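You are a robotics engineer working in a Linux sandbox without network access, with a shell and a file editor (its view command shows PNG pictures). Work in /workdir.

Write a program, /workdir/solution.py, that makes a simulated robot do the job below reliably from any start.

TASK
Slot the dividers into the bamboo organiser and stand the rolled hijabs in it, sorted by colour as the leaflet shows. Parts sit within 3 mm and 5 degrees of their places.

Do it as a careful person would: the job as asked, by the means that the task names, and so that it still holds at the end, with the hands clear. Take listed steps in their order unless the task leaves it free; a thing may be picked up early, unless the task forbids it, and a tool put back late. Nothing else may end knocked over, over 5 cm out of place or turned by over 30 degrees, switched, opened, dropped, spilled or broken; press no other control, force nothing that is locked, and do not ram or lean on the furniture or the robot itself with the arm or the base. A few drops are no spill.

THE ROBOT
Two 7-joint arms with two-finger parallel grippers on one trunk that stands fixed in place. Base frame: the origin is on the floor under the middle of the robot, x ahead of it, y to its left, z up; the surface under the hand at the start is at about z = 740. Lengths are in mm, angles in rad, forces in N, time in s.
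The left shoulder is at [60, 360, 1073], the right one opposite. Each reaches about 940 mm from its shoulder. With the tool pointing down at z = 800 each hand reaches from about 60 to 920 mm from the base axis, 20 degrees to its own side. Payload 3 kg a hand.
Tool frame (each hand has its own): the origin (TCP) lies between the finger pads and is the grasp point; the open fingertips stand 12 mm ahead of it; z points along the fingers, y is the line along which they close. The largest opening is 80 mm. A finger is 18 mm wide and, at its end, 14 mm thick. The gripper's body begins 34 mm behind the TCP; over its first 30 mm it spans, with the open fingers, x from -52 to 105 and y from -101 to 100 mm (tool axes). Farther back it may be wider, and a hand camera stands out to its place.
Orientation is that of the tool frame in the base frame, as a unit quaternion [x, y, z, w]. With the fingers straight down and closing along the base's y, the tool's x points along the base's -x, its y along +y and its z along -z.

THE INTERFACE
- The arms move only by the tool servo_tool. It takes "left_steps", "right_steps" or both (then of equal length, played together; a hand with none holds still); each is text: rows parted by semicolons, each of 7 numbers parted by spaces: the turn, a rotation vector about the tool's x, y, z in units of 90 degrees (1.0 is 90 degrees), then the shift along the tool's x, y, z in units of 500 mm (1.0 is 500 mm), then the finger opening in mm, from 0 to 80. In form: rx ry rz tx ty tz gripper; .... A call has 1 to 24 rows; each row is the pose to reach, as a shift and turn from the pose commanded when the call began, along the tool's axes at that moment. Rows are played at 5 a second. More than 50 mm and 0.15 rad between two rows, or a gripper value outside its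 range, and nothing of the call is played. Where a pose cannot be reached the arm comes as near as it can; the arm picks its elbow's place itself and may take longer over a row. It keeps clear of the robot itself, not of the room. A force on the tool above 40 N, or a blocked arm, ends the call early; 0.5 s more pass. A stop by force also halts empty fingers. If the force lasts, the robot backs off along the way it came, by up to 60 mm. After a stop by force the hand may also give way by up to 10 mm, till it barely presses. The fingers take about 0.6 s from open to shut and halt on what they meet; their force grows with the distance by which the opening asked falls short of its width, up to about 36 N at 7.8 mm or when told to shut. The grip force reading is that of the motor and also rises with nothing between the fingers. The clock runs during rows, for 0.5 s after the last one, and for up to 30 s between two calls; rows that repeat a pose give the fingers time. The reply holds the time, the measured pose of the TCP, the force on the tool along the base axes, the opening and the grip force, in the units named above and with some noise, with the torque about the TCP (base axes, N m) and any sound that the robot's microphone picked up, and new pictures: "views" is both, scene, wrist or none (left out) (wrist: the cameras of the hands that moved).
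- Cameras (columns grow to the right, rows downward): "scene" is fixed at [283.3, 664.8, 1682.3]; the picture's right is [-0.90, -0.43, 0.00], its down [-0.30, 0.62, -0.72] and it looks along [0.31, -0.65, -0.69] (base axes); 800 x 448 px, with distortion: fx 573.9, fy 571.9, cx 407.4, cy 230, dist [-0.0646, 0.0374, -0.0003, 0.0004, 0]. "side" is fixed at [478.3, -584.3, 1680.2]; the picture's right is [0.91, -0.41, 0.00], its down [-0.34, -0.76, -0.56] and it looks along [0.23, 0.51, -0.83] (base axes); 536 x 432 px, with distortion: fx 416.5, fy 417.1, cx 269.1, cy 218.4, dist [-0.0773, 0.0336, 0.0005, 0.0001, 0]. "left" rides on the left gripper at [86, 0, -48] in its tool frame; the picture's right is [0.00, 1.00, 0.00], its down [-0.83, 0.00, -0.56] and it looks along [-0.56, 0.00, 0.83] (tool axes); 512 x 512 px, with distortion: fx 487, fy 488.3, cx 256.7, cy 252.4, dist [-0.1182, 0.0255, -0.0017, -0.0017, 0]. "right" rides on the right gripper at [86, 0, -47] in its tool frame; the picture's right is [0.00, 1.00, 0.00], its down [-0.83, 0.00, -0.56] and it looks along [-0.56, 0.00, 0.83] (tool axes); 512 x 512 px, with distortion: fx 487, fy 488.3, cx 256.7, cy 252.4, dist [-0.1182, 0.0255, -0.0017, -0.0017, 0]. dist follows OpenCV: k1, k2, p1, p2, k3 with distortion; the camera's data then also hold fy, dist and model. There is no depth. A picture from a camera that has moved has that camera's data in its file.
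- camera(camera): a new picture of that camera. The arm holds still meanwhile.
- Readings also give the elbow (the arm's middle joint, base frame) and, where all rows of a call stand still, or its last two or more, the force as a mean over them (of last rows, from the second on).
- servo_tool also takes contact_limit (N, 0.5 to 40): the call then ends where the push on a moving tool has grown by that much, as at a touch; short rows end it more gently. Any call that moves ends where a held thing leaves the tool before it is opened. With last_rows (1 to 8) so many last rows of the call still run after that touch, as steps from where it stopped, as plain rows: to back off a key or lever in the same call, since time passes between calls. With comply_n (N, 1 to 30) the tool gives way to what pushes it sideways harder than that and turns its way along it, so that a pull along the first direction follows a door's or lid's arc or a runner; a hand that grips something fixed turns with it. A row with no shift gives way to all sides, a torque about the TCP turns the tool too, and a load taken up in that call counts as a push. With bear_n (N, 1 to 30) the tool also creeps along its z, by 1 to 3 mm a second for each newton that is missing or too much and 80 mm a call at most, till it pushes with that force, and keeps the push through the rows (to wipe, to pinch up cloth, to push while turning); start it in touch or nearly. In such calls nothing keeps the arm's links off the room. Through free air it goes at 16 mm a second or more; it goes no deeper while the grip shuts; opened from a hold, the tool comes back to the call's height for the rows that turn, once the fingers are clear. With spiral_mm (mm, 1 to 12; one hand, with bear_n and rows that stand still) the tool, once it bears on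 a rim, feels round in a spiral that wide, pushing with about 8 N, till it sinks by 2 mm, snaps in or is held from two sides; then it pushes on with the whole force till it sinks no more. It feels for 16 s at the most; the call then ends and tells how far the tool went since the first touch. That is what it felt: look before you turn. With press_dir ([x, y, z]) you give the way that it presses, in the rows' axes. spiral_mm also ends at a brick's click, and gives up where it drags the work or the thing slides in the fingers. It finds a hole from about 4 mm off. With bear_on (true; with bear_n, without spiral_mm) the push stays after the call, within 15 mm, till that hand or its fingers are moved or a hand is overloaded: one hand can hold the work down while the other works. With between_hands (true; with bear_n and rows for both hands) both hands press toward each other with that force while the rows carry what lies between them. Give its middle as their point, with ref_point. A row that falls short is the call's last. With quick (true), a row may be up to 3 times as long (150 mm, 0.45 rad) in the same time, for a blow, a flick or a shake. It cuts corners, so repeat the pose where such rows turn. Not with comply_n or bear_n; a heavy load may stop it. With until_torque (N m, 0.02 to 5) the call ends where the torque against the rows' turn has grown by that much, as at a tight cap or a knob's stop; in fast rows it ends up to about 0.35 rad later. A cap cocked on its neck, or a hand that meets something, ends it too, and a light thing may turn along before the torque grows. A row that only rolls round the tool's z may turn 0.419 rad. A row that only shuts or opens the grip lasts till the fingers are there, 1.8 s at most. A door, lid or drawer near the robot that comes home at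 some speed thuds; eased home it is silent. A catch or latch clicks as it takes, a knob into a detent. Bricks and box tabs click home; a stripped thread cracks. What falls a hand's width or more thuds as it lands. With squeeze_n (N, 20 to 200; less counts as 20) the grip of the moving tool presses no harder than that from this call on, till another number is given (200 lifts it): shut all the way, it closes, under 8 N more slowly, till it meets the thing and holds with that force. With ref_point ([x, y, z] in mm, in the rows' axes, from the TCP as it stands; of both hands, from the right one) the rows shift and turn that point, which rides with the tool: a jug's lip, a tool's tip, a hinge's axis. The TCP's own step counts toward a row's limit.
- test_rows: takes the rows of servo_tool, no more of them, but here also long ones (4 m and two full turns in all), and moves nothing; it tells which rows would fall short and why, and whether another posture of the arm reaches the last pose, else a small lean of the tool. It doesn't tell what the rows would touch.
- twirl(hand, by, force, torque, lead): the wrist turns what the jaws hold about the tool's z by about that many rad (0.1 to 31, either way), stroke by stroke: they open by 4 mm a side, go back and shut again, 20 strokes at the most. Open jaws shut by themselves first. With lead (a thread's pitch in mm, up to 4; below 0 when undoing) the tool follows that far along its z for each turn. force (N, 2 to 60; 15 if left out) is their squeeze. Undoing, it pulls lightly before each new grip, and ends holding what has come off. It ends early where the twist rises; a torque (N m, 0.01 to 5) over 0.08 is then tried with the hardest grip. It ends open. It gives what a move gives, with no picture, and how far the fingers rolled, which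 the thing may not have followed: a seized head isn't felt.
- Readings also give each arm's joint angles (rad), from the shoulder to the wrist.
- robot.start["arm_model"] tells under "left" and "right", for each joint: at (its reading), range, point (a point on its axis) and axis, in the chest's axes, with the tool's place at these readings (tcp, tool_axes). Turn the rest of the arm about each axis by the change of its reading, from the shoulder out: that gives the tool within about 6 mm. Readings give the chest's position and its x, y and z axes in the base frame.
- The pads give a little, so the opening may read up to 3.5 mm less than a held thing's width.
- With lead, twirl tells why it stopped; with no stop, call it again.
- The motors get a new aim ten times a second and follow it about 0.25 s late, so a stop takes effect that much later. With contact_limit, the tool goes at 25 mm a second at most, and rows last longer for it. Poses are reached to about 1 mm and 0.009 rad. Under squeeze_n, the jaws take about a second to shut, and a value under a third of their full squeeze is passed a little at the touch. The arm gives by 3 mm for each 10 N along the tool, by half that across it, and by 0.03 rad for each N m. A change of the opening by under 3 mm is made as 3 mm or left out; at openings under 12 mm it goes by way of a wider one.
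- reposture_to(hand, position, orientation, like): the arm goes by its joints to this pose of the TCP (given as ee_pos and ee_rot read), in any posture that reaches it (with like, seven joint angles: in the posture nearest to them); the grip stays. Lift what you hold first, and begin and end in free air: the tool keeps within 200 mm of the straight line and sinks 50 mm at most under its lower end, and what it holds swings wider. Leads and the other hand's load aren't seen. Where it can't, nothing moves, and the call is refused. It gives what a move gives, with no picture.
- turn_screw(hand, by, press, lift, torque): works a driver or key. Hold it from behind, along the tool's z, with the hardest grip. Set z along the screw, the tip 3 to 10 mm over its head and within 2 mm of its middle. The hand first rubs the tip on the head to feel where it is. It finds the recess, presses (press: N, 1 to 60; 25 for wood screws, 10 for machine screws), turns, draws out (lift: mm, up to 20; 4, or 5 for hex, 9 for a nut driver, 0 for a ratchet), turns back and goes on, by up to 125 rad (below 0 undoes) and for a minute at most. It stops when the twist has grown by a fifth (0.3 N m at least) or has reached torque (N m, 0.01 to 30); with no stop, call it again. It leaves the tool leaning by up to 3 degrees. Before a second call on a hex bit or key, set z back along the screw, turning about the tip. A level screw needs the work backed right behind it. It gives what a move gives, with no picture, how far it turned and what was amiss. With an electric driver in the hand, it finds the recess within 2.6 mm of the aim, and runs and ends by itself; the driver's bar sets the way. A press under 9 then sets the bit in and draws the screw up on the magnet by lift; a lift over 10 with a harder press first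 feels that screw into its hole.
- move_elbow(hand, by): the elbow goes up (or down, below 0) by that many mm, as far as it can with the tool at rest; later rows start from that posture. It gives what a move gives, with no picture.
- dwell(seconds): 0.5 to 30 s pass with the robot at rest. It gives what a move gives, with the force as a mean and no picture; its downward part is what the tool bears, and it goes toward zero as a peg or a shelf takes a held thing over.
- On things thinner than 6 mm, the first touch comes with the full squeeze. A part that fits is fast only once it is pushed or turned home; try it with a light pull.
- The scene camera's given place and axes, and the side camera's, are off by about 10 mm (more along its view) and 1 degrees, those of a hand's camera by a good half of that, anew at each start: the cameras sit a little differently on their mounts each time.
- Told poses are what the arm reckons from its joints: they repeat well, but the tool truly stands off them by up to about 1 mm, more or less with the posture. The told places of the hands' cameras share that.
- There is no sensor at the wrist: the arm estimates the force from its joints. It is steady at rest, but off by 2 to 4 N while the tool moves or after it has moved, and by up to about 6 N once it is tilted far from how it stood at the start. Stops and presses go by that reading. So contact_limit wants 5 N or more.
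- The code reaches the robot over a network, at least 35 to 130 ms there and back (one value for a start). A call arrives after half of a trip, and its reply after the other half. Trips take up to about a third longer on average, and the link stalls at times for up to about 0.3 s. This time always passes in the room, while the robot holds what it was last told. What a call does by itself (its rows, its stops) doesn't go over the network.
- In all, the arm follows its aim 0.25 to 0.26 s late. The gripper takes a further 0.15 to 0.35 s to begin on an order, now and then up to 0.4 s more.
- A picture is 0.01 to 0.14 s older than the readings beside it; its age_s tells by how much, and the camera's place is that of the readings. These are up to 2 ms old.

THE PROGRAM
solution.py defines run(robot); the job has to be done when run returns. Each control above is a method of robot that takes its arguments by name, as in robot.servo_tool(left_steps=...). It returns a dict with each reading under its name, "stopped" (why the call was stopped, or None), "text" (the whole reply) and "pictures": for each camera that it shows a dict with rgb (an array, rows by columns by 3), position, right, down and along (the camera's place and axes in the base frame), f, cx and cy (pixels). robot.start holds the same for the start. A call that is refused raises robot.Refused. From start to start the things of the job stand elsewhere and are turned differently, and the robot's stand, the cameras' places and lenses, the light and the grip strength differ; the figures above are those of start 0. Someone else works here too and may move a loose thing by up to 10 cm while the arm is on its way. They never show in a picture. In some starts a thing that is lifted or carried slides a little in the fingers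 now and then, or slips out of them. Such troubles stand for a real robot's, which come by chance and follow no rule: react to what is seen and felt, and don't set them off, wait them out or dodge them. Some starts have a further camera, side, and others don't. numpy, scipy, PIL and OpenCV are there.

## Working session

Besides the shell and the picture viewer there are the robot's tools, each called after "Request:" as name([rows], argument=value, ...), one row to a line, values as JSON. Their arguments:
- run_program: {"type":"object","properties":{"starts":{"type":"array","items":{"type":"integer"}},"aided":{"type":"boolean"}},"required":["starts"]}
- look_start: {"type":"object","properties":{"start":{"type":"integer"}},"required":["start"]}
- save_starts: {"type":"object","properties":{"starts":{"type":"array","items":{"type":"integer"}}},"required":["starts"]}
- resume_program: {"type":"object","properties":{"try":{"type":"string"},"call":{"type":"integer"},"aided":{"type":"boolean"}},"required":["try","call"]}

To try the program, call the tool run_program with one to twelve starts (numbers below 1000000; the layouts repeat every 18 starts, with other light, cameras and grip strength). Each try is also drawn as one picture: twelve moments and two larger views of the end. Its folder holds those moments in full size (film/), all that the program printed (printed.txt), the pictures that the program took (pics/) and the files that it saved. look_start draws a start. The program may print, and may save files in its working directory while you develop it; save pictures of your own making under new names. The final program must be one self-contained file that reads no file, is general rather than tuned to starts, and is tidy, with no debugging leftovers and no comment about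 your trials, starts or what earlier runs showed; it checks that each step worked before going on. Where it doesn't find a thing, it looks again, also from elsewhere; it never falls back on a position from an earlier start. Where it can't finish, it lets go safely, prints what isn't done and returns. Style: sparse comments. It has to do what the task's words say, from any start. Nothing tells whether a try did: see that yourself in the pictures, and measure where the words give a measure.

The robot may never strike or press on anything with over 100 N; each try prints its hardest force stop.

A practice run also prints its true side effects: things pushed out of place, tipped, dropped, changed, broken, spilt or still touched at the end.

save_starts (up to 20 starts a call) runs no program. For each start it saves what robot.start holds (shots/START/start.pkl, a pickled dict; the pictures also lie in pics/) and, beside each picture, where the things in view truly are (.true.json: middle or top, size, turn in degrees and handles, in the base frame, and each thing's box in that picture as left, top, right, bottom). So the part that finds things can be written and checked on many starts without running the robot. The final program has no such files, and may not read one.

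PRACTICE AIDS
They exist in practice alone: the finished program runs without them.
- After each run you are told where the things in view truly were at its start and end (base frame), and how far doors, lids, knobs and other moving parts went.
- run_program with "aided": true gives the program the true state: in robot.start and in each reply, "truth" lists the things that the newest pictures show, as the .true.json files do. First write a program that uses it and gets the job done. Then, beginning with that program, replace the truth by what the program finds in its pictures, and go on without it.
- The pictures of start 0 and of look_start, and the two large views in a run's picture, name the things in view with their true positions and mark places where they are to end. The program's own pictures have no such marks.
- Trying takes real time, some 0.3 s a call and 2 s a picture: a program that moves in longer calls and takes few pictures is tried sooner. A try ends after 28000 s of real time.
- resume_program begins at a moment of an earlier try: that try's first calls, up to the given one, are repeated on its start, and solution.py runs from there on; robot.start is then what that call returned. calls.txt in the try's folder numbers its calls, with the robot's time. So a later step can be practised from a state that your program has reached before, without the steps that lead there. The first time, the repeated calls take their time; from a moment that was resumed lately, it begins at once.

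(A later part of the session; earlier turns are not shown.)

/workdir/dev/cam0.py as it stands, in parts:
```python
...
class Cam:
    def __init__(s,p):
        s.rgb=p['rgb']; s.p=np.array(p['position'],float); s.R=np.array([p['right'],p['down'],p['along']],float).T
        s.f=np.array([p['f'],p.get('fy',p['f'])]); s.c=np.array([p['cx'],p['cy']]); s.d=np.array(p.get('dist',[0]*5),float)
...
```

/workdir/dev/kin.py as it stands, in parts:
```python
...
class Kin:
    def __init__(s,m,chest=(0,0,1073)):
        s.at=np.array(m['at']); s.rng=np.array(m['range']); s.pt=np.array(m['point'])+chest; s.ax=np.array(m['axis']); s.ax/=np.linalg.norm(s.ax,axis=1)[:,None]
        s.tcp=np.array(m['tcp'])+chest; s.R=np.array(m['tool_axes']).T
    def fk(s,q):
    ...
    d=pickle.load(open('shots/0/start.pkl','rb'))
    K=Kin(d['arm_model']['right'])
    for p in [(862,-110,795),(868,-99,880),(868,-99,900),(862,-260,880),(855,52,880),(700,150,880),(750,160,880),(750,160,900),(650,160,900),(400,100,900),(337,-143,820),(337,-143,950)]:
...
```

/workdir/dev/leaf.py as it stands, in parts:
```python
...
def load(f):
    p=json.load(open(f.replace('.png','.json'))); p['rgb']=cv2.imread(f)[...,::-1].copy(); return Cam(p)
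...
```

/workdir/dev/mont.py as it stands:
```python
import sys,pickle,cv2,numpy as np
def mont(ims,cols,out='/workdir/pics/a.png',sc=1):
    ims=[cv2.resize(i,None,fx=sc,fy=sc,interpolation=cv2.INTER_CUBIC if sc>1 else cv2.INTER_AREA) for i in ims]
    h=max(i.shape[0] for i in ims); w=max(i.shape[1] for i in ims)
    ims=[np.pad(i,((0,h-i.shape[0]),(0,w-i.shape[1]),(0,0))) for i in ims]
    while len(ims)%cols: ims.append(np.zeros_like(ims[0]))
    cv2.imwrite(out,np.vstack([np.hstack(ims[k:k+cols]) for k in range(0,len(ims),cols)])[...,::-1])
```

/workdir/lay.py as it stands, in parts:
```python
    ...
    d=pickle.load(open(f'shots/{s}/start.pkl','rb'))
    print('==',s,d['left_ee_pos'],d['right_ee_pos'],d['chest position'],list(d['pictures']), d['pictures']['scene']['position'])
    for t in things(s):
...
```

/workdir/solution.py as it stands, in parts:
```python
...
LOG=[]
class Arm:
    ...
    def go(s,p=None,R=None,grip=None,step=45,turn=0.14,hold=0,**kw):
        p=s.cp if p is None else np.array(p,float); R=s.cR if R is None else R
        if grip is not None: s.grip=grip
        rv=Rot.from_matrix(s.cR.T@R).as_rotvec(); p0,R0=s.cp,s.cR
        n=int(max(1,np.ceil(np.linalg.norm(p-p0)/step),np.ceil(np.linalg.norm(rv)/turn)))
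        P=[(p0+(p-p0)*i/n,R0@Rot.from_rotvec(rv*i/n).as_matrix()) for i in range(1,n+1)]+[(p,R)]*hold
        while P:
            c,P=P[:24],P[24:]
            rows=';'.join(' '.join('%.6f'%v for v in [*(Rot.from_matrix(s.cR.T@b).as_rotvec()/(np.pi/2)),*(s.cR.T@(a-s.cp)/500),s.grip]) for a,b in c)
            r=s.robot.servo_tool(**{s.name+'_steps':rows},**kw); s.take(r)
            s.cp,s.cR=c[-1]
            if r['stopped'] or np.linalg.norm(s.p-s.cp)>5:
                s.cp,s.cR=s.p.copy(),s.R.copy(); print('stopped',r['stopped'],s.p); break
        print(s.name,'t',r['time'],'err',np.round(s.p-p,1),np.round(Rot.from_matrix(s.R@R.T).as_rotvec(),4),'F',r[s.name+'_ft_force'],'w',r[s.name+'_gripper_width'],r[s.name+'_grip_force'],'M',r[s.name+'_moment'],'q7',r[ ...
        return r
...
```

View /workdir/pics/a.png

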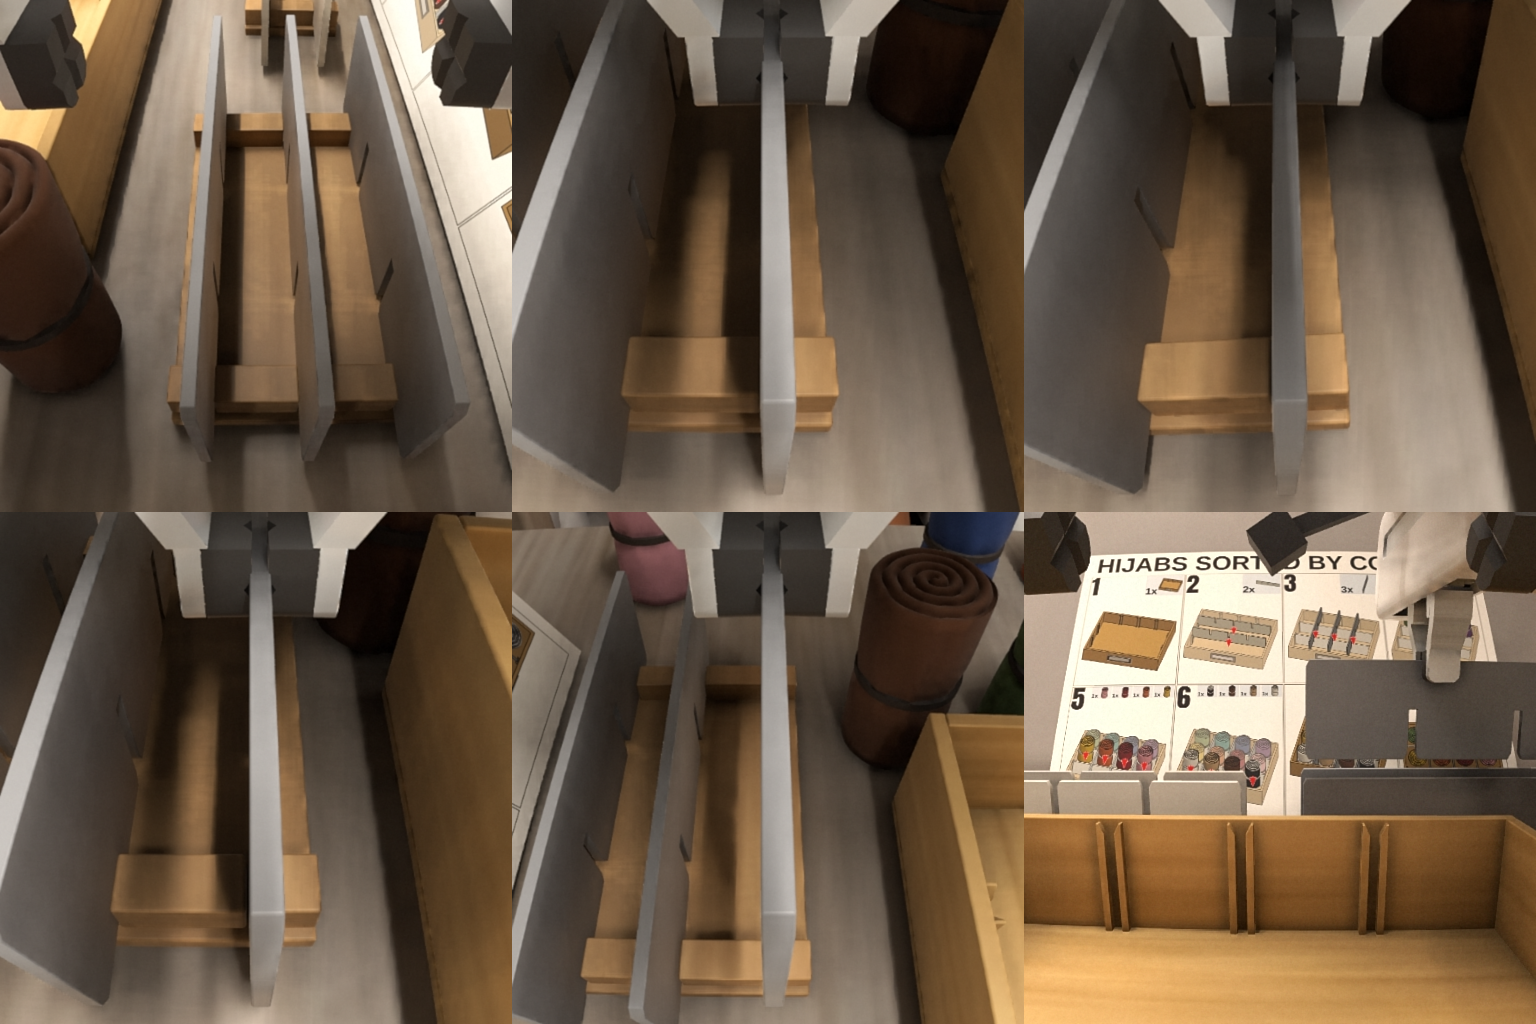

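```bash
cd /workdir; cat > dev/p0_geom.py <<'E'
"""Slots the dividers into the bamboo organiser and stands the rolled hijabs in it by colour."""
import itertools

import cv2
import numpy as np
from scipy import ndimage
from scipy.optimize import least_squares, linear_sum_assignment
from scipy.spatial.transform import Rotation

TABLE = 740.0
TRAY_HALF = np.array([134.0, 103.0, 32.0])
WALL = 6.0
RIM = TABLE + 2 * TRAY_HALF[2]
LONG_HALF = np.array([127.0, 2.0, 29.0])
SHORT_HALF = np.array([95.0, 2.0, 29.0])
ROLL_HALF = np.array([24.0, 24.0, 46.0])
LONG_GROOVES = (33.0, -33.0)
SHORT_GROOVES = (-65.0, 0.0, 65.0)


# ---------------------------------------------------------------- geometry

def shift(x=0.0, y=0.0, z=0.0):
    T = np.eye(4)
    T[:3, 3] = x, y, z
    return T


def turn(axis, degrees):
    i, j = {'x': (1, 2), 'y': (2, 0), 'z': (0, 1)}[axis]
    c, s = np.cos(np.radians(degrees)), np.sin(np.radians(degrees))
    T = np.eye(4)
    T[i, i], T[i, j], T[j, i], T[j, j] = c, -s, s, c
    return T


def twist(v):
    T = shift(*v[:3])
    T[:3, :3] = cv2.Rodrigues(np.array(v[3:], float))[0]
    return T


def untwist(T):
    return np.r_[T[:3, 3], Rotation.from_matrix(T[:3, :3]).as_rotvec()]


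def inv(T):
    return np.linalg.inv(T)


def carry(T, points):
    return np.asarray(points, float) @ T[:3, :3].T + T[:3, 3]


def unit(v):
    return v / np.maximum(np.linalg.norm(v, axis=-1, keepdims=True), 1e-9)


def heading(T):
    return np.degrees(np.arctan2(T[1, 0], T[0, 0]))


def wrap(degrees, period=360.0):
    return (degrees + period / 2) % period - period / 2


def apart(A, B):
    """Distance in mm and angle in degrees between two poses."""
    v = untwist(inv(A) @ B)
    return np.linalg.norm(v[:3]), np.degrees(np.linalg.norm(v[3:]))


class Solid:
    """A box, or a cylinder about its z, with its origin in the middle."""

    def __init__(self, pose, half, is_round=False):
        self.pose, self.half, self.is_round = pose, np.array(half, float), is_round

    @property
    def at(self):
        return self.pose[:3, 3]

    def distance(self, points):
        p = np.abs(carry(inv(self.pose), points))
        if self.is_round:
            p = np.stack([np.hypot(p[..., 0], p[..., 1]), p[..., 2]], -1)
        d = p - self.half[-p.shape[-1]:]
        return np.linalg.norm(np.maximum(d, 0), axis=-1) + np.minimum(d.max(-1), 0)

    def hides(self, eye, points, grow=0.0):
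        back = inv(self.pose)
        start = carry(back, eye)
        ray = carry(back, points) - start + 1e-9
        half = self.half + grow
        a, b = (-half - start) / ray, (half - start) / ray
        enter, leave = np.minimum(a, b), np.maximum(a, b)
        if self.is_round:
            square = (ray[:, :2] ** 2).sum(1)
            middle = -(ray[:, :2] @ start[:2]) / square
            gap = middle ** 2 - (start[:2] @ start[:2] - half[0] ** 2) / square
            root = np.where(gap > 0, np.sqrt(np.abs(gap)), -1.0)
            enter[:, 0], leave[:, 0] = middle - root, middle + root
        return np.maximum(enter.max(1), 0) < np.minimum(leave.min(1), 1)


def along_lines(lines, spacing):
    """Points and tangents spread over line segments."""
    points, tangents = [], []
    for a, b in np.asarray(lines, float):
        n = max(2, int(np.linalg.norm(b - a) / spacing))
        points.append(a + (b - a) * ((np.arange(n) + 0.5) / n)[:, None])
        tangents.append(np.tile(unit(b - a), (n, 1)))
    return np.vstack(points), np.vstack(tangents)


# ---------------------------------------------------------------- pictures

class View:
    """A picture with its camera; mount corrects the told place of a hand's camera."""

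    def __init__(self, picture, mount=None):
        self.rgb = np.asarray(picture['rgb'], np.float32)
        self.focal = np.array([picture['f'], picture.get('fy', picture['f'])])
        self.centre = np.array([picture['cx'], picture['cy']])
        self.dist = np.array(picture.get('dist', np.zeros(5)), float)
        self.told = shift(*picture['position'])
        axes = np.array([picture['right'], picture['down'], picture['along']]).T
        self.told[:3, :3] = Rotation.from_matrix(axes).as_matrix()
        self.pose = self.told if mount is None else self.told @ mount
        self.blockers = []

    @property
    def eye(self):
        return self.pose[:3, 3]

    def project(self, points, pose=None):
        pose = self.pose if pose is None else pose
        q = (np.asarray(points, float) - pose[:3, 3]) @ pose[:3, :3]
        depth = np.maximum(q[..., 2], 1e-3)
        x, y = np.clip(q[..., 0] / depth, -1.2, 1.2), np.clip(q[..., 1] / depth, -1.2, 1.2)
        k1, k2, p1, p2, k3 = self.dist
        r = x * x + y * y
        k = 1 + r * (k1 + r * (k2 + r * k3))
        bent = [x * k + 2 * p1 * x * y + p2 * (r + 2 * x * x),
                y * k + 2 * p2 * x * y + p1 * (r + 2 * y * y)]
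        return np.stack(bent, -1) * self.focal + self.centre

    def rays(self, pixels):
        K = np.array([[self.focal[0], 0, self.centre[0]], [0, self.focal[1], self.centre[1]], [0, 0, 1]])
        flat = cv2.undistortPoints(np.array(pixels, float).reshape(-1, 1, 2), K, self.dist).reshape(-1, 2)
        return unit(np.c_[flat, np.ones(len(flat))] @ self.pose[:3, :3].T)

    def on_level(self, pixels, z):
        rays = self.rays(pixels)
        return self.eye + rays * (z - self.eye[2]) / np.minimum(rays[:, 2:], -0.2)

    def inside(self, pixels, border=3):
        size = np.array(self.rgb.shape[1::-1])
        return ((pixels >= border) & (pixels <= size - 1 - border)).all(-1)

    def sees(self, points, others=(), border=6):
        points = np.atleast_2d(points)
        seen = self.inside(self.project(points), border)
        for solid in [*self.blockers, *others]:
            seen &= ~solid.hides(self.eye, points, 1.5)
        return seen

    def sample(self, pixels, image=None):
        image = self.rgb if image is None else image
        flat = np.asarray(pixels, np.float32).reshape(len(pixels), -1, 2)
        values = cv2.remap(image, flat[..., 0], flat[..., 1], cv2.INTER_LINEAR, borderMode=cv2.BORDER_REPLICATE)
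        return values.reshape(np.shape(pixels)[:-1] + image.shape[2:])

    def flatten(self, plane, xs, ys):
        """The picture redrawn on a plane's grid (rows follow ys), and where it has data."""
        x, y = np.meshgrid(xs, ys)
        points = carry(plane, np.stack([x, y, 0 * x], -1))
        pixels = self.project(points)
        valid = self.inside(pixels)
        for solid in self.blockers:
            valid[valid] = ~solid.hides(self.eye, points[valid], 1.5)
        return self.sample(pixels), valid

    def normals(self, points, tangents):
        pixels = self.project(points)
        along = unit(self.project(points + 0.2 * tangents) - pixels)
        return pixels, np.stack([-along[:, 1], along[:, 0]], -1)

    def edge_profiles(self, pixels, normals, reach):
        """Edge strength at half-pixel steps across each of the given edge points."""
        steps = np.arange(-reach - 2.5, reach + 2.6, 0.5)
        sideways = np.stack([normals[:, 1], -normals[:, 0]], -1)
        grid = (pixels[:, None, None] + steps[:, None, None] * normals[:, None, None]
                + np.arange(-2, 3)[:, None] * sideways[:, None, None])
        colour = self.sample(grid).mean(2)
        slope = ndimage.gaussian_filter1d(colour, 1.3, axis=1, order=1)
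        level = ndimage.gaussian_filter1d(colour.mean(2), 4, axis=1)
        return steps[5:-5], (np.linalg.norm(slope, axis=2) * 100 / (level + 40))[:, 5:-5]

    def find_edges(self, points, tangents, reach):
        """For each model point: the edge's pixel, its normal, and whether one was found."""
        pixels, normals = self.normals(points, tangents)
        steps, strength = self.edge_profiles(pixels, normals, reach)
        inner = strength[:, 1:-1]
        peaks = (inner >= strength[:, :-2]) & (inner > strength[:, 2:]) & (inner > 1.2)
        merit = np.where(peaks, np.sqrt(inner) * np.exp(-(steps[1:-1] / reach) ** 2), 0)
        rows, best = np.arange(len(points)), merit.argmax(1) + 1
        a, b, c = (strength[rows, best + k] for k in (-1, 0, 1))
        offset = steps[best] + 0.25 * np.clip((a - c) / np.minimum(a - 2 * b + c, -1e-6), -1, 1)
        return pixels + offset[:, None] * normals, normals, merit.max(1) > 0
E
cat > dev/t_tray.py <<'E'
exec(open('dev/p0_geom.py').read())
import pickle,sys; sys.path.insert(0,'dev'); from mont import mont
L=pickle.load(open('runs/003_start0/log.pkl','rb'))
V=[View(L[k][2]) for k in (0,1,2,5,6,7)]
def model(g):
    ls=[]
    for hx,hy in ((g[0],g[1]),(g[2],g[3])):
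        for s in (-1,1): ls+=[[(-125,s*hy,32),(125,s*hy,32)],[(s*hx,-94,32),(s*hx,94,32)]]
    return along_lines(ls,5)
g0=np.array([134,103,128,97.]); P,T=model(g0)
tray=shift(634,-79,772)@turn('z',-91)
obs=[]
for v in V:
    best=max(((np.sum(np.minimum(v.edge_profiles(*v.normals(carry(M,P),T@M[:3,:3].T),0.5)[1][:,1],8)*v.sees(carry(M,P))),dx,dy,M) for dx in range(-8,9) for dy in range(-8,9) for M in [shift(dx,dy)@tray]),key=lambda a:a[0]); print(best[:3]); M=best[3]
    for reach in (4,3,2):
        ok=v.sees(carry(M,P)); e,n,f=v.find_edges(carry(M,P),T@M[:3,:3].T,reach); ok&=f
        r=least_squares(lambda x:((v.project(carry(M@twist(x),P))-e)*n).sum(1)[ok],np.zeros(6),loss='cauchy',f_scale=.5); M=M@twist(r.x)
    obs.append((e,n,ok))
def res(x):
    M=tray@twist([*x[:3],0,0,x[3]]); Q=carry(M,model([134,*x[10:13]])[0])
    return np.concatenate([((v.project(Q,v.told@twist(x[4:10]))-e)*n).sum(1)[ok] for v,(e,n,ok) in zip(V,obs)])
r=least_squares(res,np.r_[np.zeros(10),g0[1:]],loss='cauchy',f_scale=.5); x=r.x; print(np.round(x,4),np.median(abs(r.fun)))
M=tray@twist([*x[:3],0,0,x[3]]); mount=twist(x[4:10]); print(M[:3,3],heading(M)); pickle.dump((M,mount),open('dev/cal0.pkl','wb'))
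from cam0 import grid
o=[]
v=View(L[3][2],mount); xs=np.arange(-80,80,.15); zs=np.arange(-40,35,.15)
o.append(grid(v.flatten(M@shift(0,93,0)@turn('x',-90),xs,zs)[0].astype('u1'),(-80,80),(-40,35),.15,10))
v=View(L[4][2],mount)
o.append(grid(v.flatten(M@shift(124,0,0)@turn('z',-90)@turn('x',-90),xs,zs)[0].astype('u1'),(-80,80),(-40,35),.15,10))
mont(o,1)
E
python3 dev/t_tray.py
```

```text
(np.float32(1605.9658), -5, -3)
(np.float32(2020.598), -8, -2)
(np.float32(530.2058), 2, -8)
(np.float32(1161.22), -5, 5)
(np.float32(1429.2393), 4, 3)
(np.float32(980.66626), 1, -8)
[-2.180000e-01 -3.698000e-01  7.719400e+00 -4.400000e-03  4.937000e+00
  1.586900e+00 -7.144500e+00 -1.370000e-02 -7.300000e-03  6.700000e-03
  1.015035e+02  1.280057e+02  9.592210e+01] 0.3079585986620707
[633.63404964 -78.77553396 779.71943849] -91.25465239551579
```

View /workdir/pics/a.png

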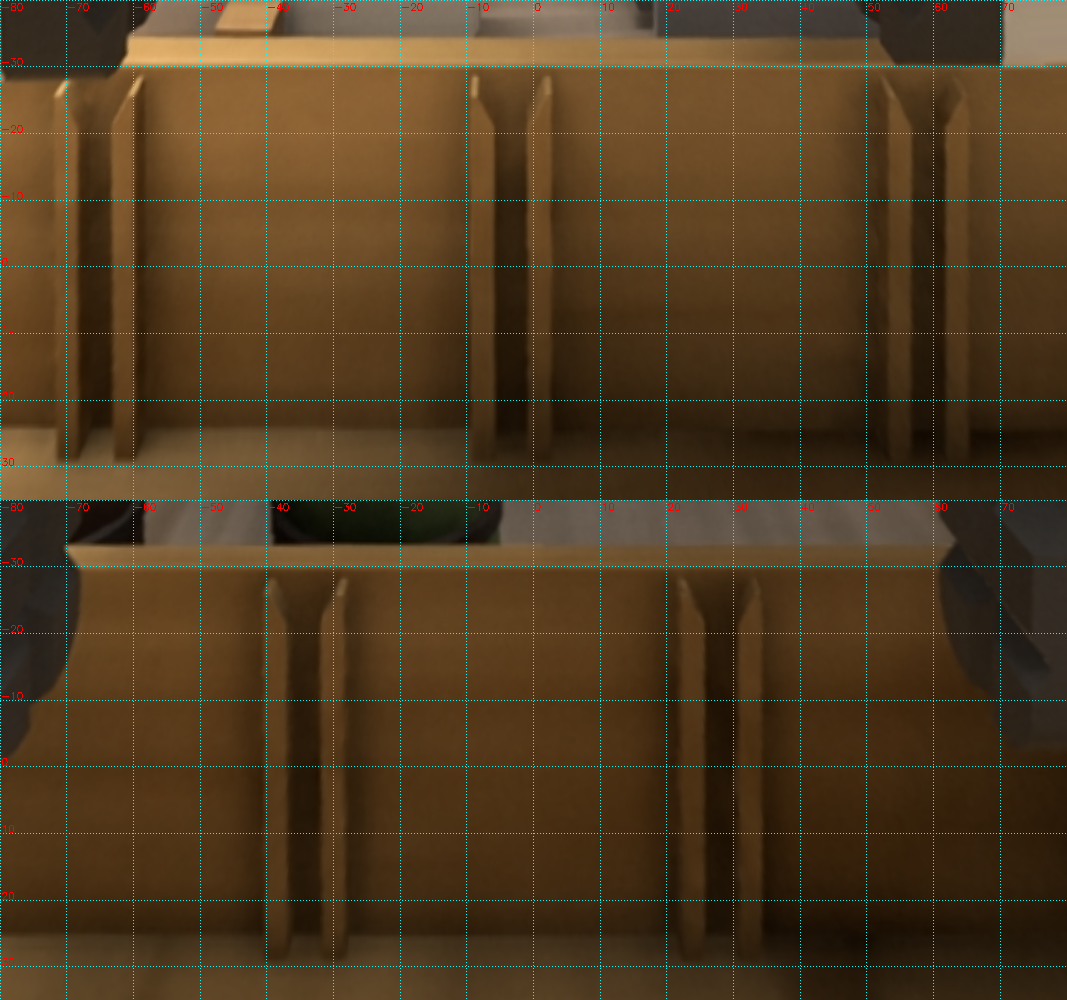

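```bash
cd /workdir; cat > dev/t_tray.py <<'E'
exec(open('dev/p0_geom.py').read())
import pickle,sys; sys.path.insert(0,'dev'); from mont import mont
L=pickle.load(open('runs/003_start0/log.pkl','rb'))
V=[View(L[k][2]) for k in (0,1,2,3,4,5,6,7)]
def model(g):
    ls=[]
    for hx,hy in ((g[0],g[1]),(g[2],g[3])):
        for s in (-1,1): ls+=[[(-125,s*hy,32),(125,s*hy,32)],[(s*hx,-94,32),(s*hx,94,32)]]
    return along_lines(ls,5)
g0=np.array([134,102,128,96.]); P,T=model(g0)
tray=shift(634,-79,772)@turn('z',-91)
obs=[]
for v in V:
    best=max(((np.sum(np.minimum(v.edge_profiles(*v.normals(carry(M,P),T@M[:3,:3].T),0.5)[1][:,1],8)*v.sees(carry(M,P))),dx,dy,dz,M) for dx in range(-11,12) for dy in range(-11,12) for dz in (-6,-3,0,3,6) for M in [shift(dx,dy,dz)@tray]),key=lambda a:a[0]); M=best[4]
    for reach in (4,3,2):
        ok=v.sees(carry(M,P)); e,n,f=v.find_edges(carry(M,P),T@M[:3,:3].T,reach); ok&=f
        r=least_squares(lambda x:np.r_[((v.project(carry(M@twist(x),P))-e)*n).sum(1)[ok],x*[.1,.1,.1,50,50,50]],np.zeros(6),loss='cauchy',f_scale=.5); M=M@twist(r.x)
    print(best[:4],ok.sum(),v.sees(carry(M,P)).sum(),np.median(abs(r.fun)),np.round(untwist(inv(tray)@M),3))
    obs.append((e,n,ok))
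use=[0,1,5,6,7]
def res(x,w=0):
    M=tray@twist([*x[:3],0,0,x[3]]); Q=carry(M,model([134,*x[10:13]])[0])
    return np.concatenate([((V[k].project(Q,V[k].told@twist(x[4:10]))-obs[k][0])*obs[k][1]).sum(1)[obs[k][2]] for k in use]+[np.full(100,w*x[2])])
for w in (0,1):
  r=least_squares(res,np.r_[np.zeros(10),g0[1:]],loss='soft_l1',f_scale=.5,args=(w,),x_scale='jac'); x=r.x; print(np.round(x,4),np.median(abs(r.fun[:-100])))
M=tray@twist([*x[:3],0,0,x[3]]); mount=twist(x[4:10]); print(M[:3,3],heading(M)); pickle.dump((M,mount),open('dev/cal0.pkl','wb'))
o=[]
for v in V[:8]:
    v.pose=v.told@mount; im=cv2.resize(v.rgb,None,fx=1,fy=1).astype('u1')
    for p in v.project(carry(M,P)): cv2.circle(im,(int(p[0]*16),int(p[1]*16)),8,(0,0,255),-1,cv2.LINE_AA,4)
    o.append(im)
mont([o[k] for k in (0,1,6,7)],2)
E
python3 dev/t_tray.py
```

```text
(np.float32(1640.2986), 1, 0, -6) 246 246 0.12381555449413567 [-3.850e-01  2.554e+00 -7.792e+00 -7.000e-03  1.000e-03  3.000e-03]
(np.float32(2130.5137), -6, -1, -3) 298 348 0.22459424008731688 [ 1.661e+00 -6.460e+00 -1.471e+00  1.000e-03  3.000e-03  2.000e-03]
(np.float32(562.3729), 1, -10, -6) 74 74 0.11358610474289435 [ 9.993e+00  1.553e+00 -7.231e+00  0.000e+00 -6.000e-03  2.000e-03]
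(np.float32(384.69904), 2, -7, -6) 51 66 0.1117496584717953 [ 6.966e+00 -6.850e-01 -4.004e+00  4.000e-03 -2.000e-03 -4.000e-03]
(np.float32(361.07822), -10, -1, -6) 56 74 0.10405944562564765 [-2.8430e+00 -1.2677e+01 -4.6390e+00  0.0000e+00 -1.1000e-02  1.0000e-03]
(np.float32(1416.2528), 2, 4, 0) 197 234 0.19325352944463753 [-4.279e+00  1.979e+00 -2.100e-01  4.000e-03  4.000e-03  3.000e-03]
(np.float32(1757.3076), 2, -3, -3) 266 348 0.2703633012258656 [ 2.883  2.43  -1.392 -0.005 -0.017  0.003]
(np.float32(1096.6707), 1, -4, -3) 158 196 0.14303182206934067 [-1.1237e+01 -3.5010e+00 -1.9936e+01  4.0000e-03  6.7000e-02 -1.6000e-02]
[ 3.885000e-01  5.617000e-01  4.720900e+00  2.600000e-03  6.440000e-01
  4.746900e+00 -8.189300e+00 -2.500000e-03 -1.300000e-03 -1.100000e-03
  1.016424e+02  1.282698e+02  9.618890e+01] 0.6930674188063702
[ 3.312000e-01  6.272000e-01  1.893000e-01  2.500000e-03  8.059000e-01
  4.162100e+00 -4.297300e+00  6.000000e-04 -2.000000e-03 -1.600000e-03
  1.018337e+02  1.282954e+02  9.657430e+01] 1.0191825996852253
[634.62133295 -79.34205748 772.18931186] -90.85885364908602
```

```bash
cd /workdir; cat > dev/t_tray.py <<'E'
exec(open('dev/p0_geom.py').read())
import pickle,sys; sys.path.insert(0,'dev'); from mont import mont
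L=pickle.load(open('runs/003_start0/log.pkl','rb'))
V=[View(L[k][2]) for k in (0,1,2,3,4,5,6,7)]
def model(g):
    ls=[]
    for hx,hy in ((g[0],g[1]),(g[2],g[3])):
        for s in (-1,1): ls+=[[(-125,s*hy,32),(125,s*hy,32)],[(s*hx,-94,32),(s*hx,94,32)]]
    return along_lines(ls,5)
g0=np.array([134,102,128,96.]); P,T=model(g0)
tray=shift(634,-79,772)@turn('z',-91)
obs=[]
for v in V:
    def sc(M):
        Q=carry(M,P); return np.sum(np.minimum(v.edge_profiles(*v.normals(Q,T@M[:3,:3].T),0.5)[1][:,1],4)*v.sees(Q))
    best=max(((sc(M),dx,dy,dz,M) for dx in range(-9,10) for dy in range(-11,12) for dz in (-9,-6,-3,0,3) for M in [shift(dx,dy,dz)@tray]),key=lambda a:a[0]); M=best[4]
    for reach in (4,3,2):
        ok=v.sees(carry(M,P)); e,n,f=v.find_edges(carry(M,P),T@M[:3,:3].T,reach); ok&=f
        r=least_squares(lambda x:np.r_[((v.project(carry(M@twist(x),P))-e)*n).sum(1)[ok],x*[.1,.1,.1,150,150,50]],np.zeros(6),loss='cauchy',f_scale=.5); M=M@twist(r.x)
    print(best[:4],ok.sum(),v.sees(carry(M,P)).sum(),np.median(abs(r.fun)).round(2),np.round(untwist(inv(tray)@M),3))
    obs.append((e,n,ok))
use=[0,1,5,6]
x=np.r_[np.zeros(10),g0[1:]]
def parts(x):
    M=tray@twist([*x[:3],0,0,x[3]]); Q=carry(M,model([134,*x[10:13]])[0])
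    return [((V[k].project(Q,V[k].told@twist(x[4:10]))-obs[k][0])*obs[k][1]).sum(1)[obs[k][2]] for k in use]
for it in range(5):
  r=least_squares(lambda x:np.concatenate(parts(x)),x,loss='soft_l1',f_scale=.5,x_scale='jac'); x=r.x; print(np.round(x,4).tolist(),[(len(p),np.median(abs(p)).round(2)) for p in parts(x)])
  M=tray@twist([*x[:3],0,0,x[3]]); mount=twist(x[4:10]); use=range(8)
  for k,v in enumerate(V):
    v.pose=v.told@mount; ok=v.sees(carry(M,P)); e,n,f=v.find_edges(carry(M,P),T@M[:3,:3].T,4); obs[k]=(e,n,ok&f)
print(M[:3,3],heading(M)); pickle.dump((M,mount),open('dev/cal0.pkl','wb'))
E
python3 dev/t_tray.py
```

```text
(np.float32(979.2003), 4, 0, -9) 246 246 0.12 [-3.850e-01  2.553e+00 -7.792e+00 -7.000e-03  1.000e-03  3.000e-03]
(np.float32(1353.9111), -1, 2, -9) 331 348 0.14 [-1.407e+00 -7.660e-01 -9.248e+00 -7.000e-03  4.000e-03  2.000e-03]
(np.float32(296.0), 1, -11, -9) 74 74 0.13 [ 1.099e+01  1.541e+00 -7.039e+00 -0.000e+00 -1.000e-03  2.000e-03]
(np.float32(225.50607), 6, -10, -9) 53 66 0.12 [ 9.912e+00 -6.970e-01 -3.760e+00  1.000e-03 -0.000e+00 -1.000e-03]
(np.float32(238.98631), 8, -7, -9) 58 78 0.12 [ 1.3430e+00  1.2269e+01 -8.6390e+00  0.0000e+00 -2.4000e-02  1.0000e-03]
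(np.float32(957.9452), -1, 0, -9) 238 238 0.19 [-4.500e-02 -8.710e-01 -8.381e+00  3.000e-03  4.000e-03  2.000e-03]
(np.float32(1385.6045), 0, 2, -9) 348 348 0.2 [-1.961e+00 -3.290e-01 -8.834e+00 -5.000e-03 -5.000e-03  2.000e-03]
(np.float32(612.07776), 0, 5, -9) 163 196 0.11 [-1.1267e+01 -2.6670e+00 -1.6006e+01  0.0000e+00  2.6000e-02 -5.0000e-03]
[-0.9704, -0.411, -1.403, -0.004, 1.0858, -1.1358, -7.5609, -0.0066, -0.003, 0.0055, 101.9404, 128.196, 96.1751] [(246, np.float64(0.15)), (331, np.float64(0.16)), (238, np.float64(0.16)), (348, np.float64(0.14))]
[-0.9485, -0.4729, -0.4516, -0.002, 1.496, -1.3382, -8.2558, -0.0077, -0.004, 0.0035, 101.9111, 128.137, 96.0499] [(246, np.float64(0.35)), (348, np.float64(0.19)), (74, np.float64(0.26)), (60, np.float64(0.43)), (62, np.float64(0.75)), (239, np.float64(0.2)), (348, np.float64(0.18)), (165, np.float64(0.26))]
[-0.9451, -0.4761, -0.3695, -0.0019, 1.622, -1.3044, -8.3064, -0.0076, -0.0044, 0.0032, 101.9015, 128.1239, 96.0423] [(246, np.float64(0.39)), (348, np.float64(0.18)), (74, np.float64(0.26)), (55, np.float64(0.45)), (62, np.float64(0.66)), (238, np.float64(0.2)), (348, np.float64(0.18)), (162, np.float64(0.22))]
[-0.9472, -0.4762, -0.3676, -0.0019, 1.5944, -1.3088, -8.3061, -0.0076, -0.0043, 0.0032, 101.9011, 128.1202, 96.0416] [(246, np.float64(0.39)), (348, np.float64(0.18)), (74, np.float64(0.26)), (55, np.float64(0.44)), (63, np.float64(0.63)), (238, np.float64(0.19)), (348, np.float64(0.18)), (163, np.float64(0.21))]
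[-0.9485, -0.4753, -0.355, -0.0019, 1.5939, -1.3072, -8.3176, -0.0077, -0.0043, 0.0033, 101.9007, 128.1208, 96.0435] [(246, np.float64(0.39)), (348, np.float64(0.18)), (74, np.float64(0.27)), (55, np.float64(0.44)), (62, np.float64(0.64)), (238, np.float64(0.2)), (348, np.float64(0.18)), (162, np.float64(0.21))]
[633.54130977 -78.04334868 771.64503364] -91.10958204107422
```

```bash
cd /workdir; cat > dev/t_geo.py <<'E'
exec(open('dev/p0_geom.py').read())
import pickle,sys,json; sys.path.insert(0,'dev'); from mont import mont
from cam0 import grid
def pic(f):
    p=json.load(open(f.replace('.png','.json'))); p['rgb']=cv2.imread(f)[...,::-1].copy(); return p
L=pickle.load(open('runs/003_start0/log.pkl','rb')); M,mount=pickle.load(open('dev/cal0.pkl','rb'))
def G(v,pl,xr,yr,res,st=10,g=1): return grid(np.clip(v.flatten(pl,np.arange(*xr,res),np.arange(*yr,res))[0]*g,0,255).astype('u1'),xr,yr,res,st)
o=[]
o.append(G(View(L[3][2],mount),M@shift(0,92,0)@turn('x',-90),(-80,80),(-36,0),.15))
o.append(G(View(pic('runs/002_start0/pics/009_right.png'),mount),shift(818,53,775)@turn('z',-92)@turn('x',-90),(-20,140),(-36,10),.15))
o.append(G(View(pic('runs/002_start0/pics/016_right.png'),mount),shift(790,-210,775)@turn('z',-90)@turn('x',-90),(-110,50),(-36,36),.15,g=2))
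w=max(i.shape[1] for i in o); cv2.imwrite('pics/a.png',np.vstack(o)[...,::-1])
o=[G(View(L[8][2],mount),shift(730,-256,832),(-32,32),(-32,32),.15,g=2),G(View(L[7][2],mount),shift(730,-256,832),(-32,32),(-32,32),.15,g=2),G(View(L[1][2],mount),shift(458,57,832),(-32,32),(-32,32),.15,g=1.5)]
mont(o,3,'pics/b.png')
E
python3 dev/t_geo.py
```

```text
(no output)
```

View /workdir/pics/a.png

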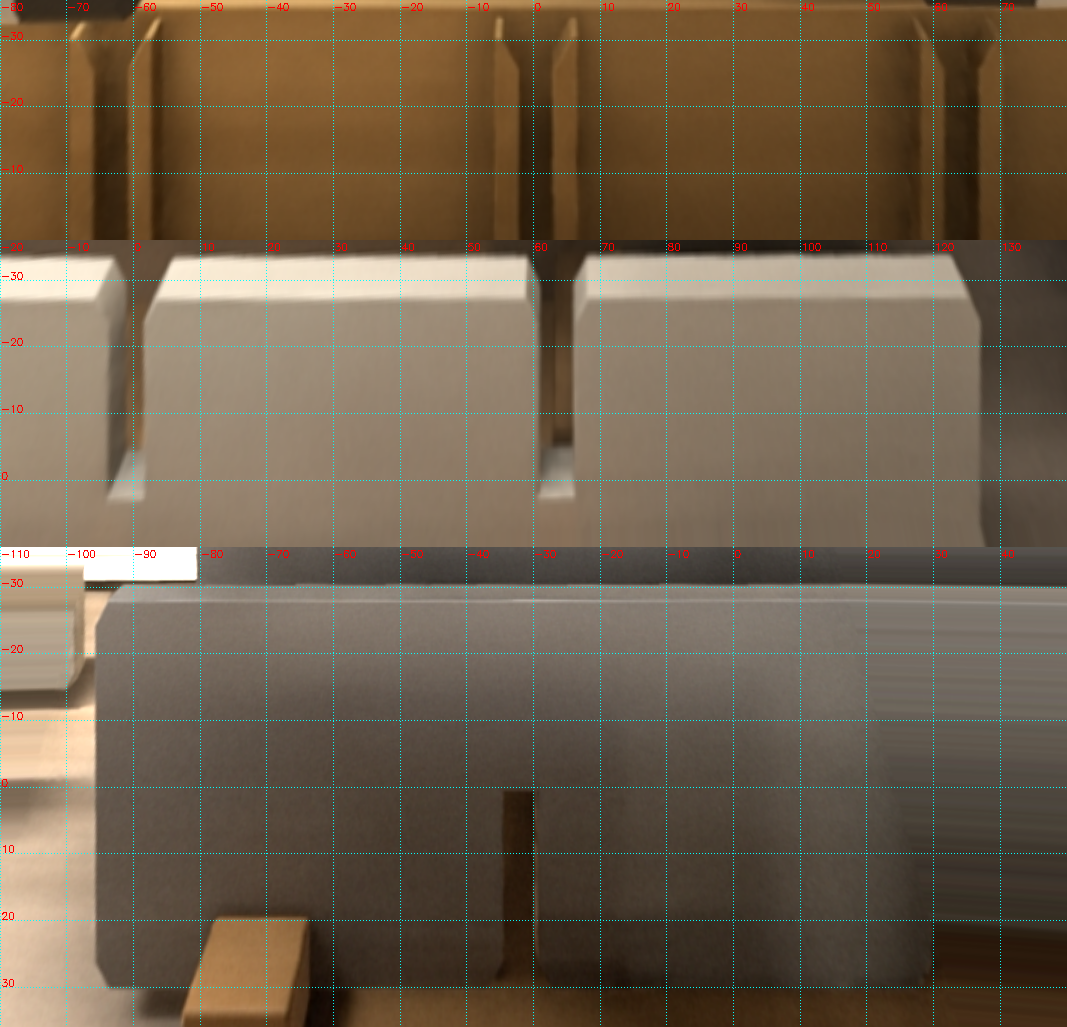

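View /workdir/pics/b.png

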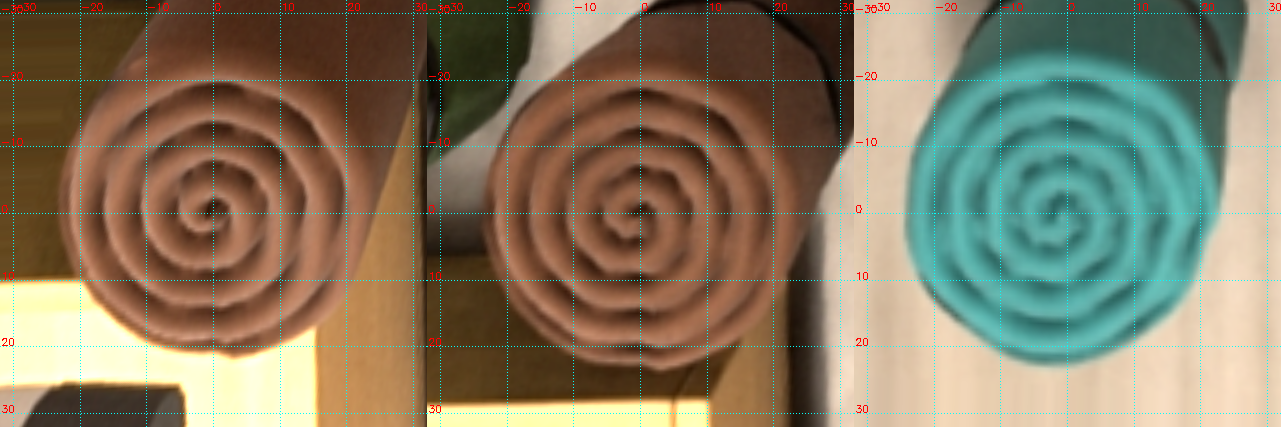

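```bash
cd /workdir; python3 - <<'E'
s=open('dev/p0_geom.py').read()
s=s.replace("[134.0, 103.0, 32.0]","[134.0, 102.0, 32.0]").replace("(33.0, -33.0)","(32.0, -32.0)").replace("(-65.0, 0.0, 65.0)","(-64.0, 0.0, 64.0)")
open('dev/p0_geom.py','w').write(s)
E
cat > dev/p2_arm.py <<'E'


# ---------------------------------------------------------------- the arms

FLIP = np.diag([-1.0, 1.0, -1.0, 1.0])


def tool(at, yaw=0.0, pitch=0.0, lean=0.0):
    """Fingers down; pitch tips them away from the camera, lean towards one finger."""
    return shift(*at) @ turn('z', yaw) @ turn('x', lean) @ turn('y', -pitch) @ FLIP


def hand_points(opening):
    """Points over the hand's lower surface, in the tool frame."""
    def patch(xs, ys, zs):
        return np.array(list(itertools.product(xs, ys, zs)), float)

    across = np.linspace(-1, 1, 5)
    inner = opening / 2
    fingers = np.vstack([patch(9.5 * across, [inner, inner + 7, inner + 14], [12, 4, -4]),
                         patch(11 * across[::2], [inner + 20], [-12]),
                         patch(11 * across[::2], [inner + 26], [-21])])
    body = np.vstack([patch(18 * across, np.linspace(-92, 92, 19), [-33]),
                      patch(21 * across, [-102, 102], [-43, -62]),
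                      patch([-24, 24], np.linspace(-100, 100, 11), [-62]),
                      patch([-52, -40, -29], [-22, 0, 22], [-39]),
                      patch([-52], [-22, 0, 22], [-60, -82]),
                      patch([92], [-13, 0, 13], [-41]), patch([73], [-13, 13], [-54]),
                      patch([112], [-13, 13], [-64])])
    return np.vstack([fingers, fingers * [1, -1, 1]]), body


class Arm:
    def __init__(self, robot, name):
        self.robot, self.name = robot, name
        self.side = 1 if name == 'left' else -1
        model = robot.start['arm_model'][name]
        chest = shift(*robot.start['chest position'])
        chest[:3, :3] = np.array(robot.start['chest axes']).T
        joints = carry(chest, model['point'])
        self.shoulder = joints[0]
        self.span = np.linalg.norm(joints[3] - joints[0]) + np.linalg.norm(joints[5] - joints[3])
        self.read(robot.start)
        wrist = carry(inv(self.pose), joints[5])
        self.wrist_back, self.wrist_out = -wrist[2], np.hypot(wrist[0], wrist[1])
        self.aim = self.pose
        self.grip = min(self.opening, 80.0)
        picture = robot.start['pictures'].get(name) or robot.camera(camera=name)['pictures'][name]
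        exact = self.pose.copy()
        exact[:3, :3] = Rotation.from_matrix(chest[:3, :3] @ np.array(model['tool_axes']).T).as_matrix()
        self.camera = inv(exact) @ View(picture).told
        self.mount = np.eye(4)
        self.reply = robot.start

    def read(self, reply):
        self.reply = reply
        self.pose = shift(*reply[self.name + '_ee_pos'])
        self.pose[:3, :3] = Rotation.from_quat(reply[self.name + '_ee_rot']).as_matrix()
        self.opening = reply[self.name + '_gripper_width']
        self.force = np.array(reply[self.name + '_ft_force'])

    def roll(self, pose):
        """The wrist's last joint at this pose, in degrees."""
        out = pose[:3, 3] - self.wrist_back * pose[:3, 2] - self.shoulder
        bearing = np.degrees(np.arctan2(out @ pose[:3, 1], -out @ pose[:3, 0]))
        return wrap(45 - self.side * bearing) - 45

    def spare_reach(self, pose):
        """By how many mm the arm could stretch further; below 0 the pose is out of reach."""
        out = pose[:3, 3] - self.wrist_back * pose[:3, 2] - self.shoulder
        axial = out @ pose[:3, 2]
        stretch = np.hypot(axial, np.sqrt(max(out @ out - axial ** 2, 0)) - self.wrist_out)
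        if not -195 < self.roll(pose) < 108:
            return -100.0
        return min(self.span - stretch, stretch - 250)

    def between(self, a, b, step):
        """Poses from a to b; the hand turns the way round that the wrist allows."""
        def yaw(pose):
            level = pose[:3, :3] @ FLIP[:3, :3]
            return np.degrees(np.arctan2(level[1, 0] - level[0, 1], level[0, 0] + level[1, 1]))

        swing = wrap(yaw(b) - yaw(a))
        swing += 360 * round((self.side * (self.roll(b) - self.roll(a)) - swing) / 360)
        rest = Rotation.from_matrix(a[:3, :3].T @ turn('z', -swing)[:3, :3] @ b[:3, :3]).as_rotvec()
        angle = np.hypot(np.radians(swing), np.linalg.norm(rest))
        n = int(max(1, np.ceil(np.linalg.norm(b[:3, 3] - a[:3, 3]) / step), np.ceil(angle / 0.125)))
        poses = []
        for k in np.arange(1, n + 1) / n:
            pose = turn('z', k * swing) @ a @ twist([0, 0, 0, *(k * rest)])
            pose[:3, 3] = a[:3, 3] + k * (b[:3, 3] - a[:3, 3])
            poses.append(pose)
        return poses

    def rows(self, poses):
        steps = [untwist(inv(self.aim) @ pose) for pose in poses]
        return ';'.join(' '.join('%.6f' % v for v in (*(s[3:] / (np.pi / 2)), *(s[:3] / 500), self.grip))
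                        for s in steps)

    def move(self, *stops, grip=None, step=45.0, rest=0, **options):
        """Goes through the given poses; False where the arm was stopped or fell short."""
        if grip is not None:
            self.grip = float(np.clip(grip, 0, 80))
        poses = [self.aim]
        for stop in stops:
            poses += self.between(poses[-1], stop, step)
        poses = poses[1:] + [poses[-1]] * (rest if stops else max(rest, 1))
        while poses:
            batch, poses = poses[:22], poses[22:]
            self.read(self.robot.servo_tool(**{self.name + '_steps': self.rows(batch)}, **options))
            self.aim = batch[-1]
            miss = apart(self.pose, self.aim)
            if self.reply['stopped'] or 'short' in self.reply['text'] or miss[0] > 8 or miss[1] > 4:
                self.aim = self.pose
                return False
        return True

    def look(self):
        view = View(self.robot.camera(camera=self.name)['pictures'][self.name], self.mount)
        view.tool = view.told @ inv(self.camera)
        for s in (-1, 1):
            view.blockers += [Solid(view.tool @ shift(0, s * (self.opening / 2 + 8), 3), (10, 8, 10)),
                              Solid(view.tool @ shift(0, s * (self.opening / 2 + 14), -20), (13, 13, 15))]
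        return view
E
cat > dev/e4.py <<'E'
import pickle
def run(robot):
    arms=[Arm(robot,'left'),Arm(robot,'right')]; LOG=[]
    t=[x for x in robot.start['truth'] if x['name']=='bamboo organiser'][0]; cx,cy=t['centre'][:2]
    def view(a,tag,target,yaw,pitch,dist):
        T=tool((0,0,0),yaw,pitch); C=T@a.camera
        T[:3,3]=np.array(target)-dist*C[:3,2]-C[:3,3]
        ok=a.move(T,rest=1); v=a.look(); v.rgb=v.rgb.astype('u1'); LOG.append((a.name,tag,v.__dict__|{'blockers':[(b.pose,b.half) for b in v.blockers]}))
        print(a.name,tag,ok,np.round(T[:3,3]),round(a.spare_reach(T)),round(a.roll(T)),round(np.degrees(a.reply[a.name+'_joint angles'][6])),a.reply['time'], '' if ok else a.reply['text'][-300:])
    park=lambda a: a.move(tool((380,a.side*430,1080)))
    park(arms[1])
    for a in arms:
        s=a.side
        view(a,'find',(600,s*30,804),0,-12,440)
        view(a,'cal',(cx,cy,804),s*55,-15,340)
        view(a,'cal',(cx,cy,804),0,8,330)
        view(a,'cal',(cx,cy,804),-s*60,-20,340)
        view(a,'cal',(cx,cy,804),-s*125,-5,350)
        view(a,'rack',(cx+210,cy+s*130,804),0,0,330)
        view(a,'roll',(cx+110,cy+s*260,832),0,-20,370)
        view(a,'roll',(cx-130,cy+s*250,832),0,-25,370)
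        park(a)
    pickle.dump((LOG,robot.start['truth']),open('log.pkl','wb'))
E
cat dev/p0_geom.py dev/p2_arm.py dev/e4.py > solution.py
```

```text
(no output)
```

Request:
run_program(starts=[14], aided=true)

```text
start 14: the program ran to its end; ended at 47 s after 35 calls; force stops 0; side effects: none; picture: runs/005_start14/film.png
truly, at the start (base frame, mm): bamboo organiser middle [566.0, -131.0, 772.0], turned -11.0 degrees; long divider middle [817.0, 4.0, 775.0], turned -92.0 degrees; long divider middle [852.0, 3.0, 775.0], turned -92.0 degrees; short divider middle [792.0, -260.0, 775.0], turned -90.0 degrees; short divider middle [827.0, -260.0, 775.0], turned -90.0 degrees; short divider middle [862.0, -260.0, 775.0], turned -90.0 degrees; rolled hijab middle [660.0, -309.0, 786.0], turned 16.0 degrees; rolled hijab middle [453.0, 109.0, 786.0], turned -38.0 degrees; rolled hijab middle [645.0, -440.0, 786.0], turned -130.0 degrees; rolled hijab middle [644.0, 178.0, 786.0], turned -179.0 degrees; rolled hijab middle [743.0, 103.0, 786.0], turned 62.0 degrees; rolled hijab middle [378.0, -332.0, 786.0], turned -124.0 degrees; rolled hijab middle [764.0, 200.0, 786.0], turned 171.0 degrees; rolled hijab middle [832.0, -416.0, 786.0], turned 155.0 degrees; rolled hijab middle [515.0, -317.0, 786.0], turned -12.0 degrees; rolled hijab middle [570.0, 91.0, 786.0], turned 7.0 degrees
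truly, at the end (base frame, mm): bamboo organiser middle [566.0, -131.0, 772.0], turned -11.0 degrees; long divider middle [817.0, 4.0, 775.0], turned -92.0 degrees; long divider middle [852.0, 3.0, 775.0], turned -92.0 degrees; short divider middle [792.0, -260.0, 775.0], turned -90.0 degrees; short divider middle [827.0, -260.0, 775.0], turned -90.0 degrees; short divider middle [862.0, -260.0, 775.0], turned -90.0 degrees; rolled hijab middle [660.0, -309.0, 786.0], turned 16.0 degrees; rolled hijab middle [453.0, 109.0, 786.0], turned -38.0 degrees; rolled hijab middle [645.0, -440.0, 786.0], turned -130.0 degrees; rolled hijab middle [644.0, 178.0, 786.0], turned -179.0 degrees; rolled hijab middle [743.0, 103.0, 786.0], turned 62.0 degrees; rolled hijab middle [378.0, -332.0, 786.0], turned -124.0 degrees; rolled hijab middle [764.0, 200.0, 786.0], turned 171.0 degrees; rolled hijab middle [832.0, -416.0, 786.0], turned 155.0 degrees; rolled hijab middle [515.0, -317.0, 786.0], turned -12.0 degrees; rolled hijab middle [570.0, 91.0, 786.0], turned 7.0 degrees
left find True [ 508.   31. 1148.] 136 38 34 3.1 
left cal True [ 542. -164. 1058.] 79 102 96 5.6 
left cal True [ 436. -130. 1014.] 188 53 62 8.2 
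left cal True [ 558. -114. 1060.] 15 -17 -11 11.0 
left cal True [ 618.  -59. 1055.] 80 -88 -78 13.9 
left rack True [ 676.    0. 1030.] 72 30 32 18.3 
left roll True [ 650.  130. 1117.] 48 23 21 20.0 
left roll True [ 435.  120. 1118.] 206 37 25 21.8 
right find True [ 508.  -31. 1147.] 136 38 35 26.8 
right cal True [ 542.  -98. 1057.] 214 83 72 29.2 
right cal True [ 437. -132. 1013.] 105 32 30 31.8 
right cal True [ 557. -147. 1059.] 165 -38 -28 34.7 
right cal True [ 618. -203. 1055.] 199 -109 -104 37.5 
right rack True [ 677. -262. 1029.] 158 9 9 41.9 
right roll True [ 650. -392. 1116.] 81 -3 -4 43.6 
right roll True [ 435. -382. 1118.] 219 -4 -2 45.4
```

```bash
cd /workdir; python3 -c "
import sys; sys.path.insert(0,'dev')
from mont import *
L,t=pickle.load(open('runs/005_start14/log.pkl','rb'))
mont([np.ascontiguousarray(l[2]['rgb'][::-1,::-1]) for l in L],4,sc=0.6)
"
```

```text
(no output)
```

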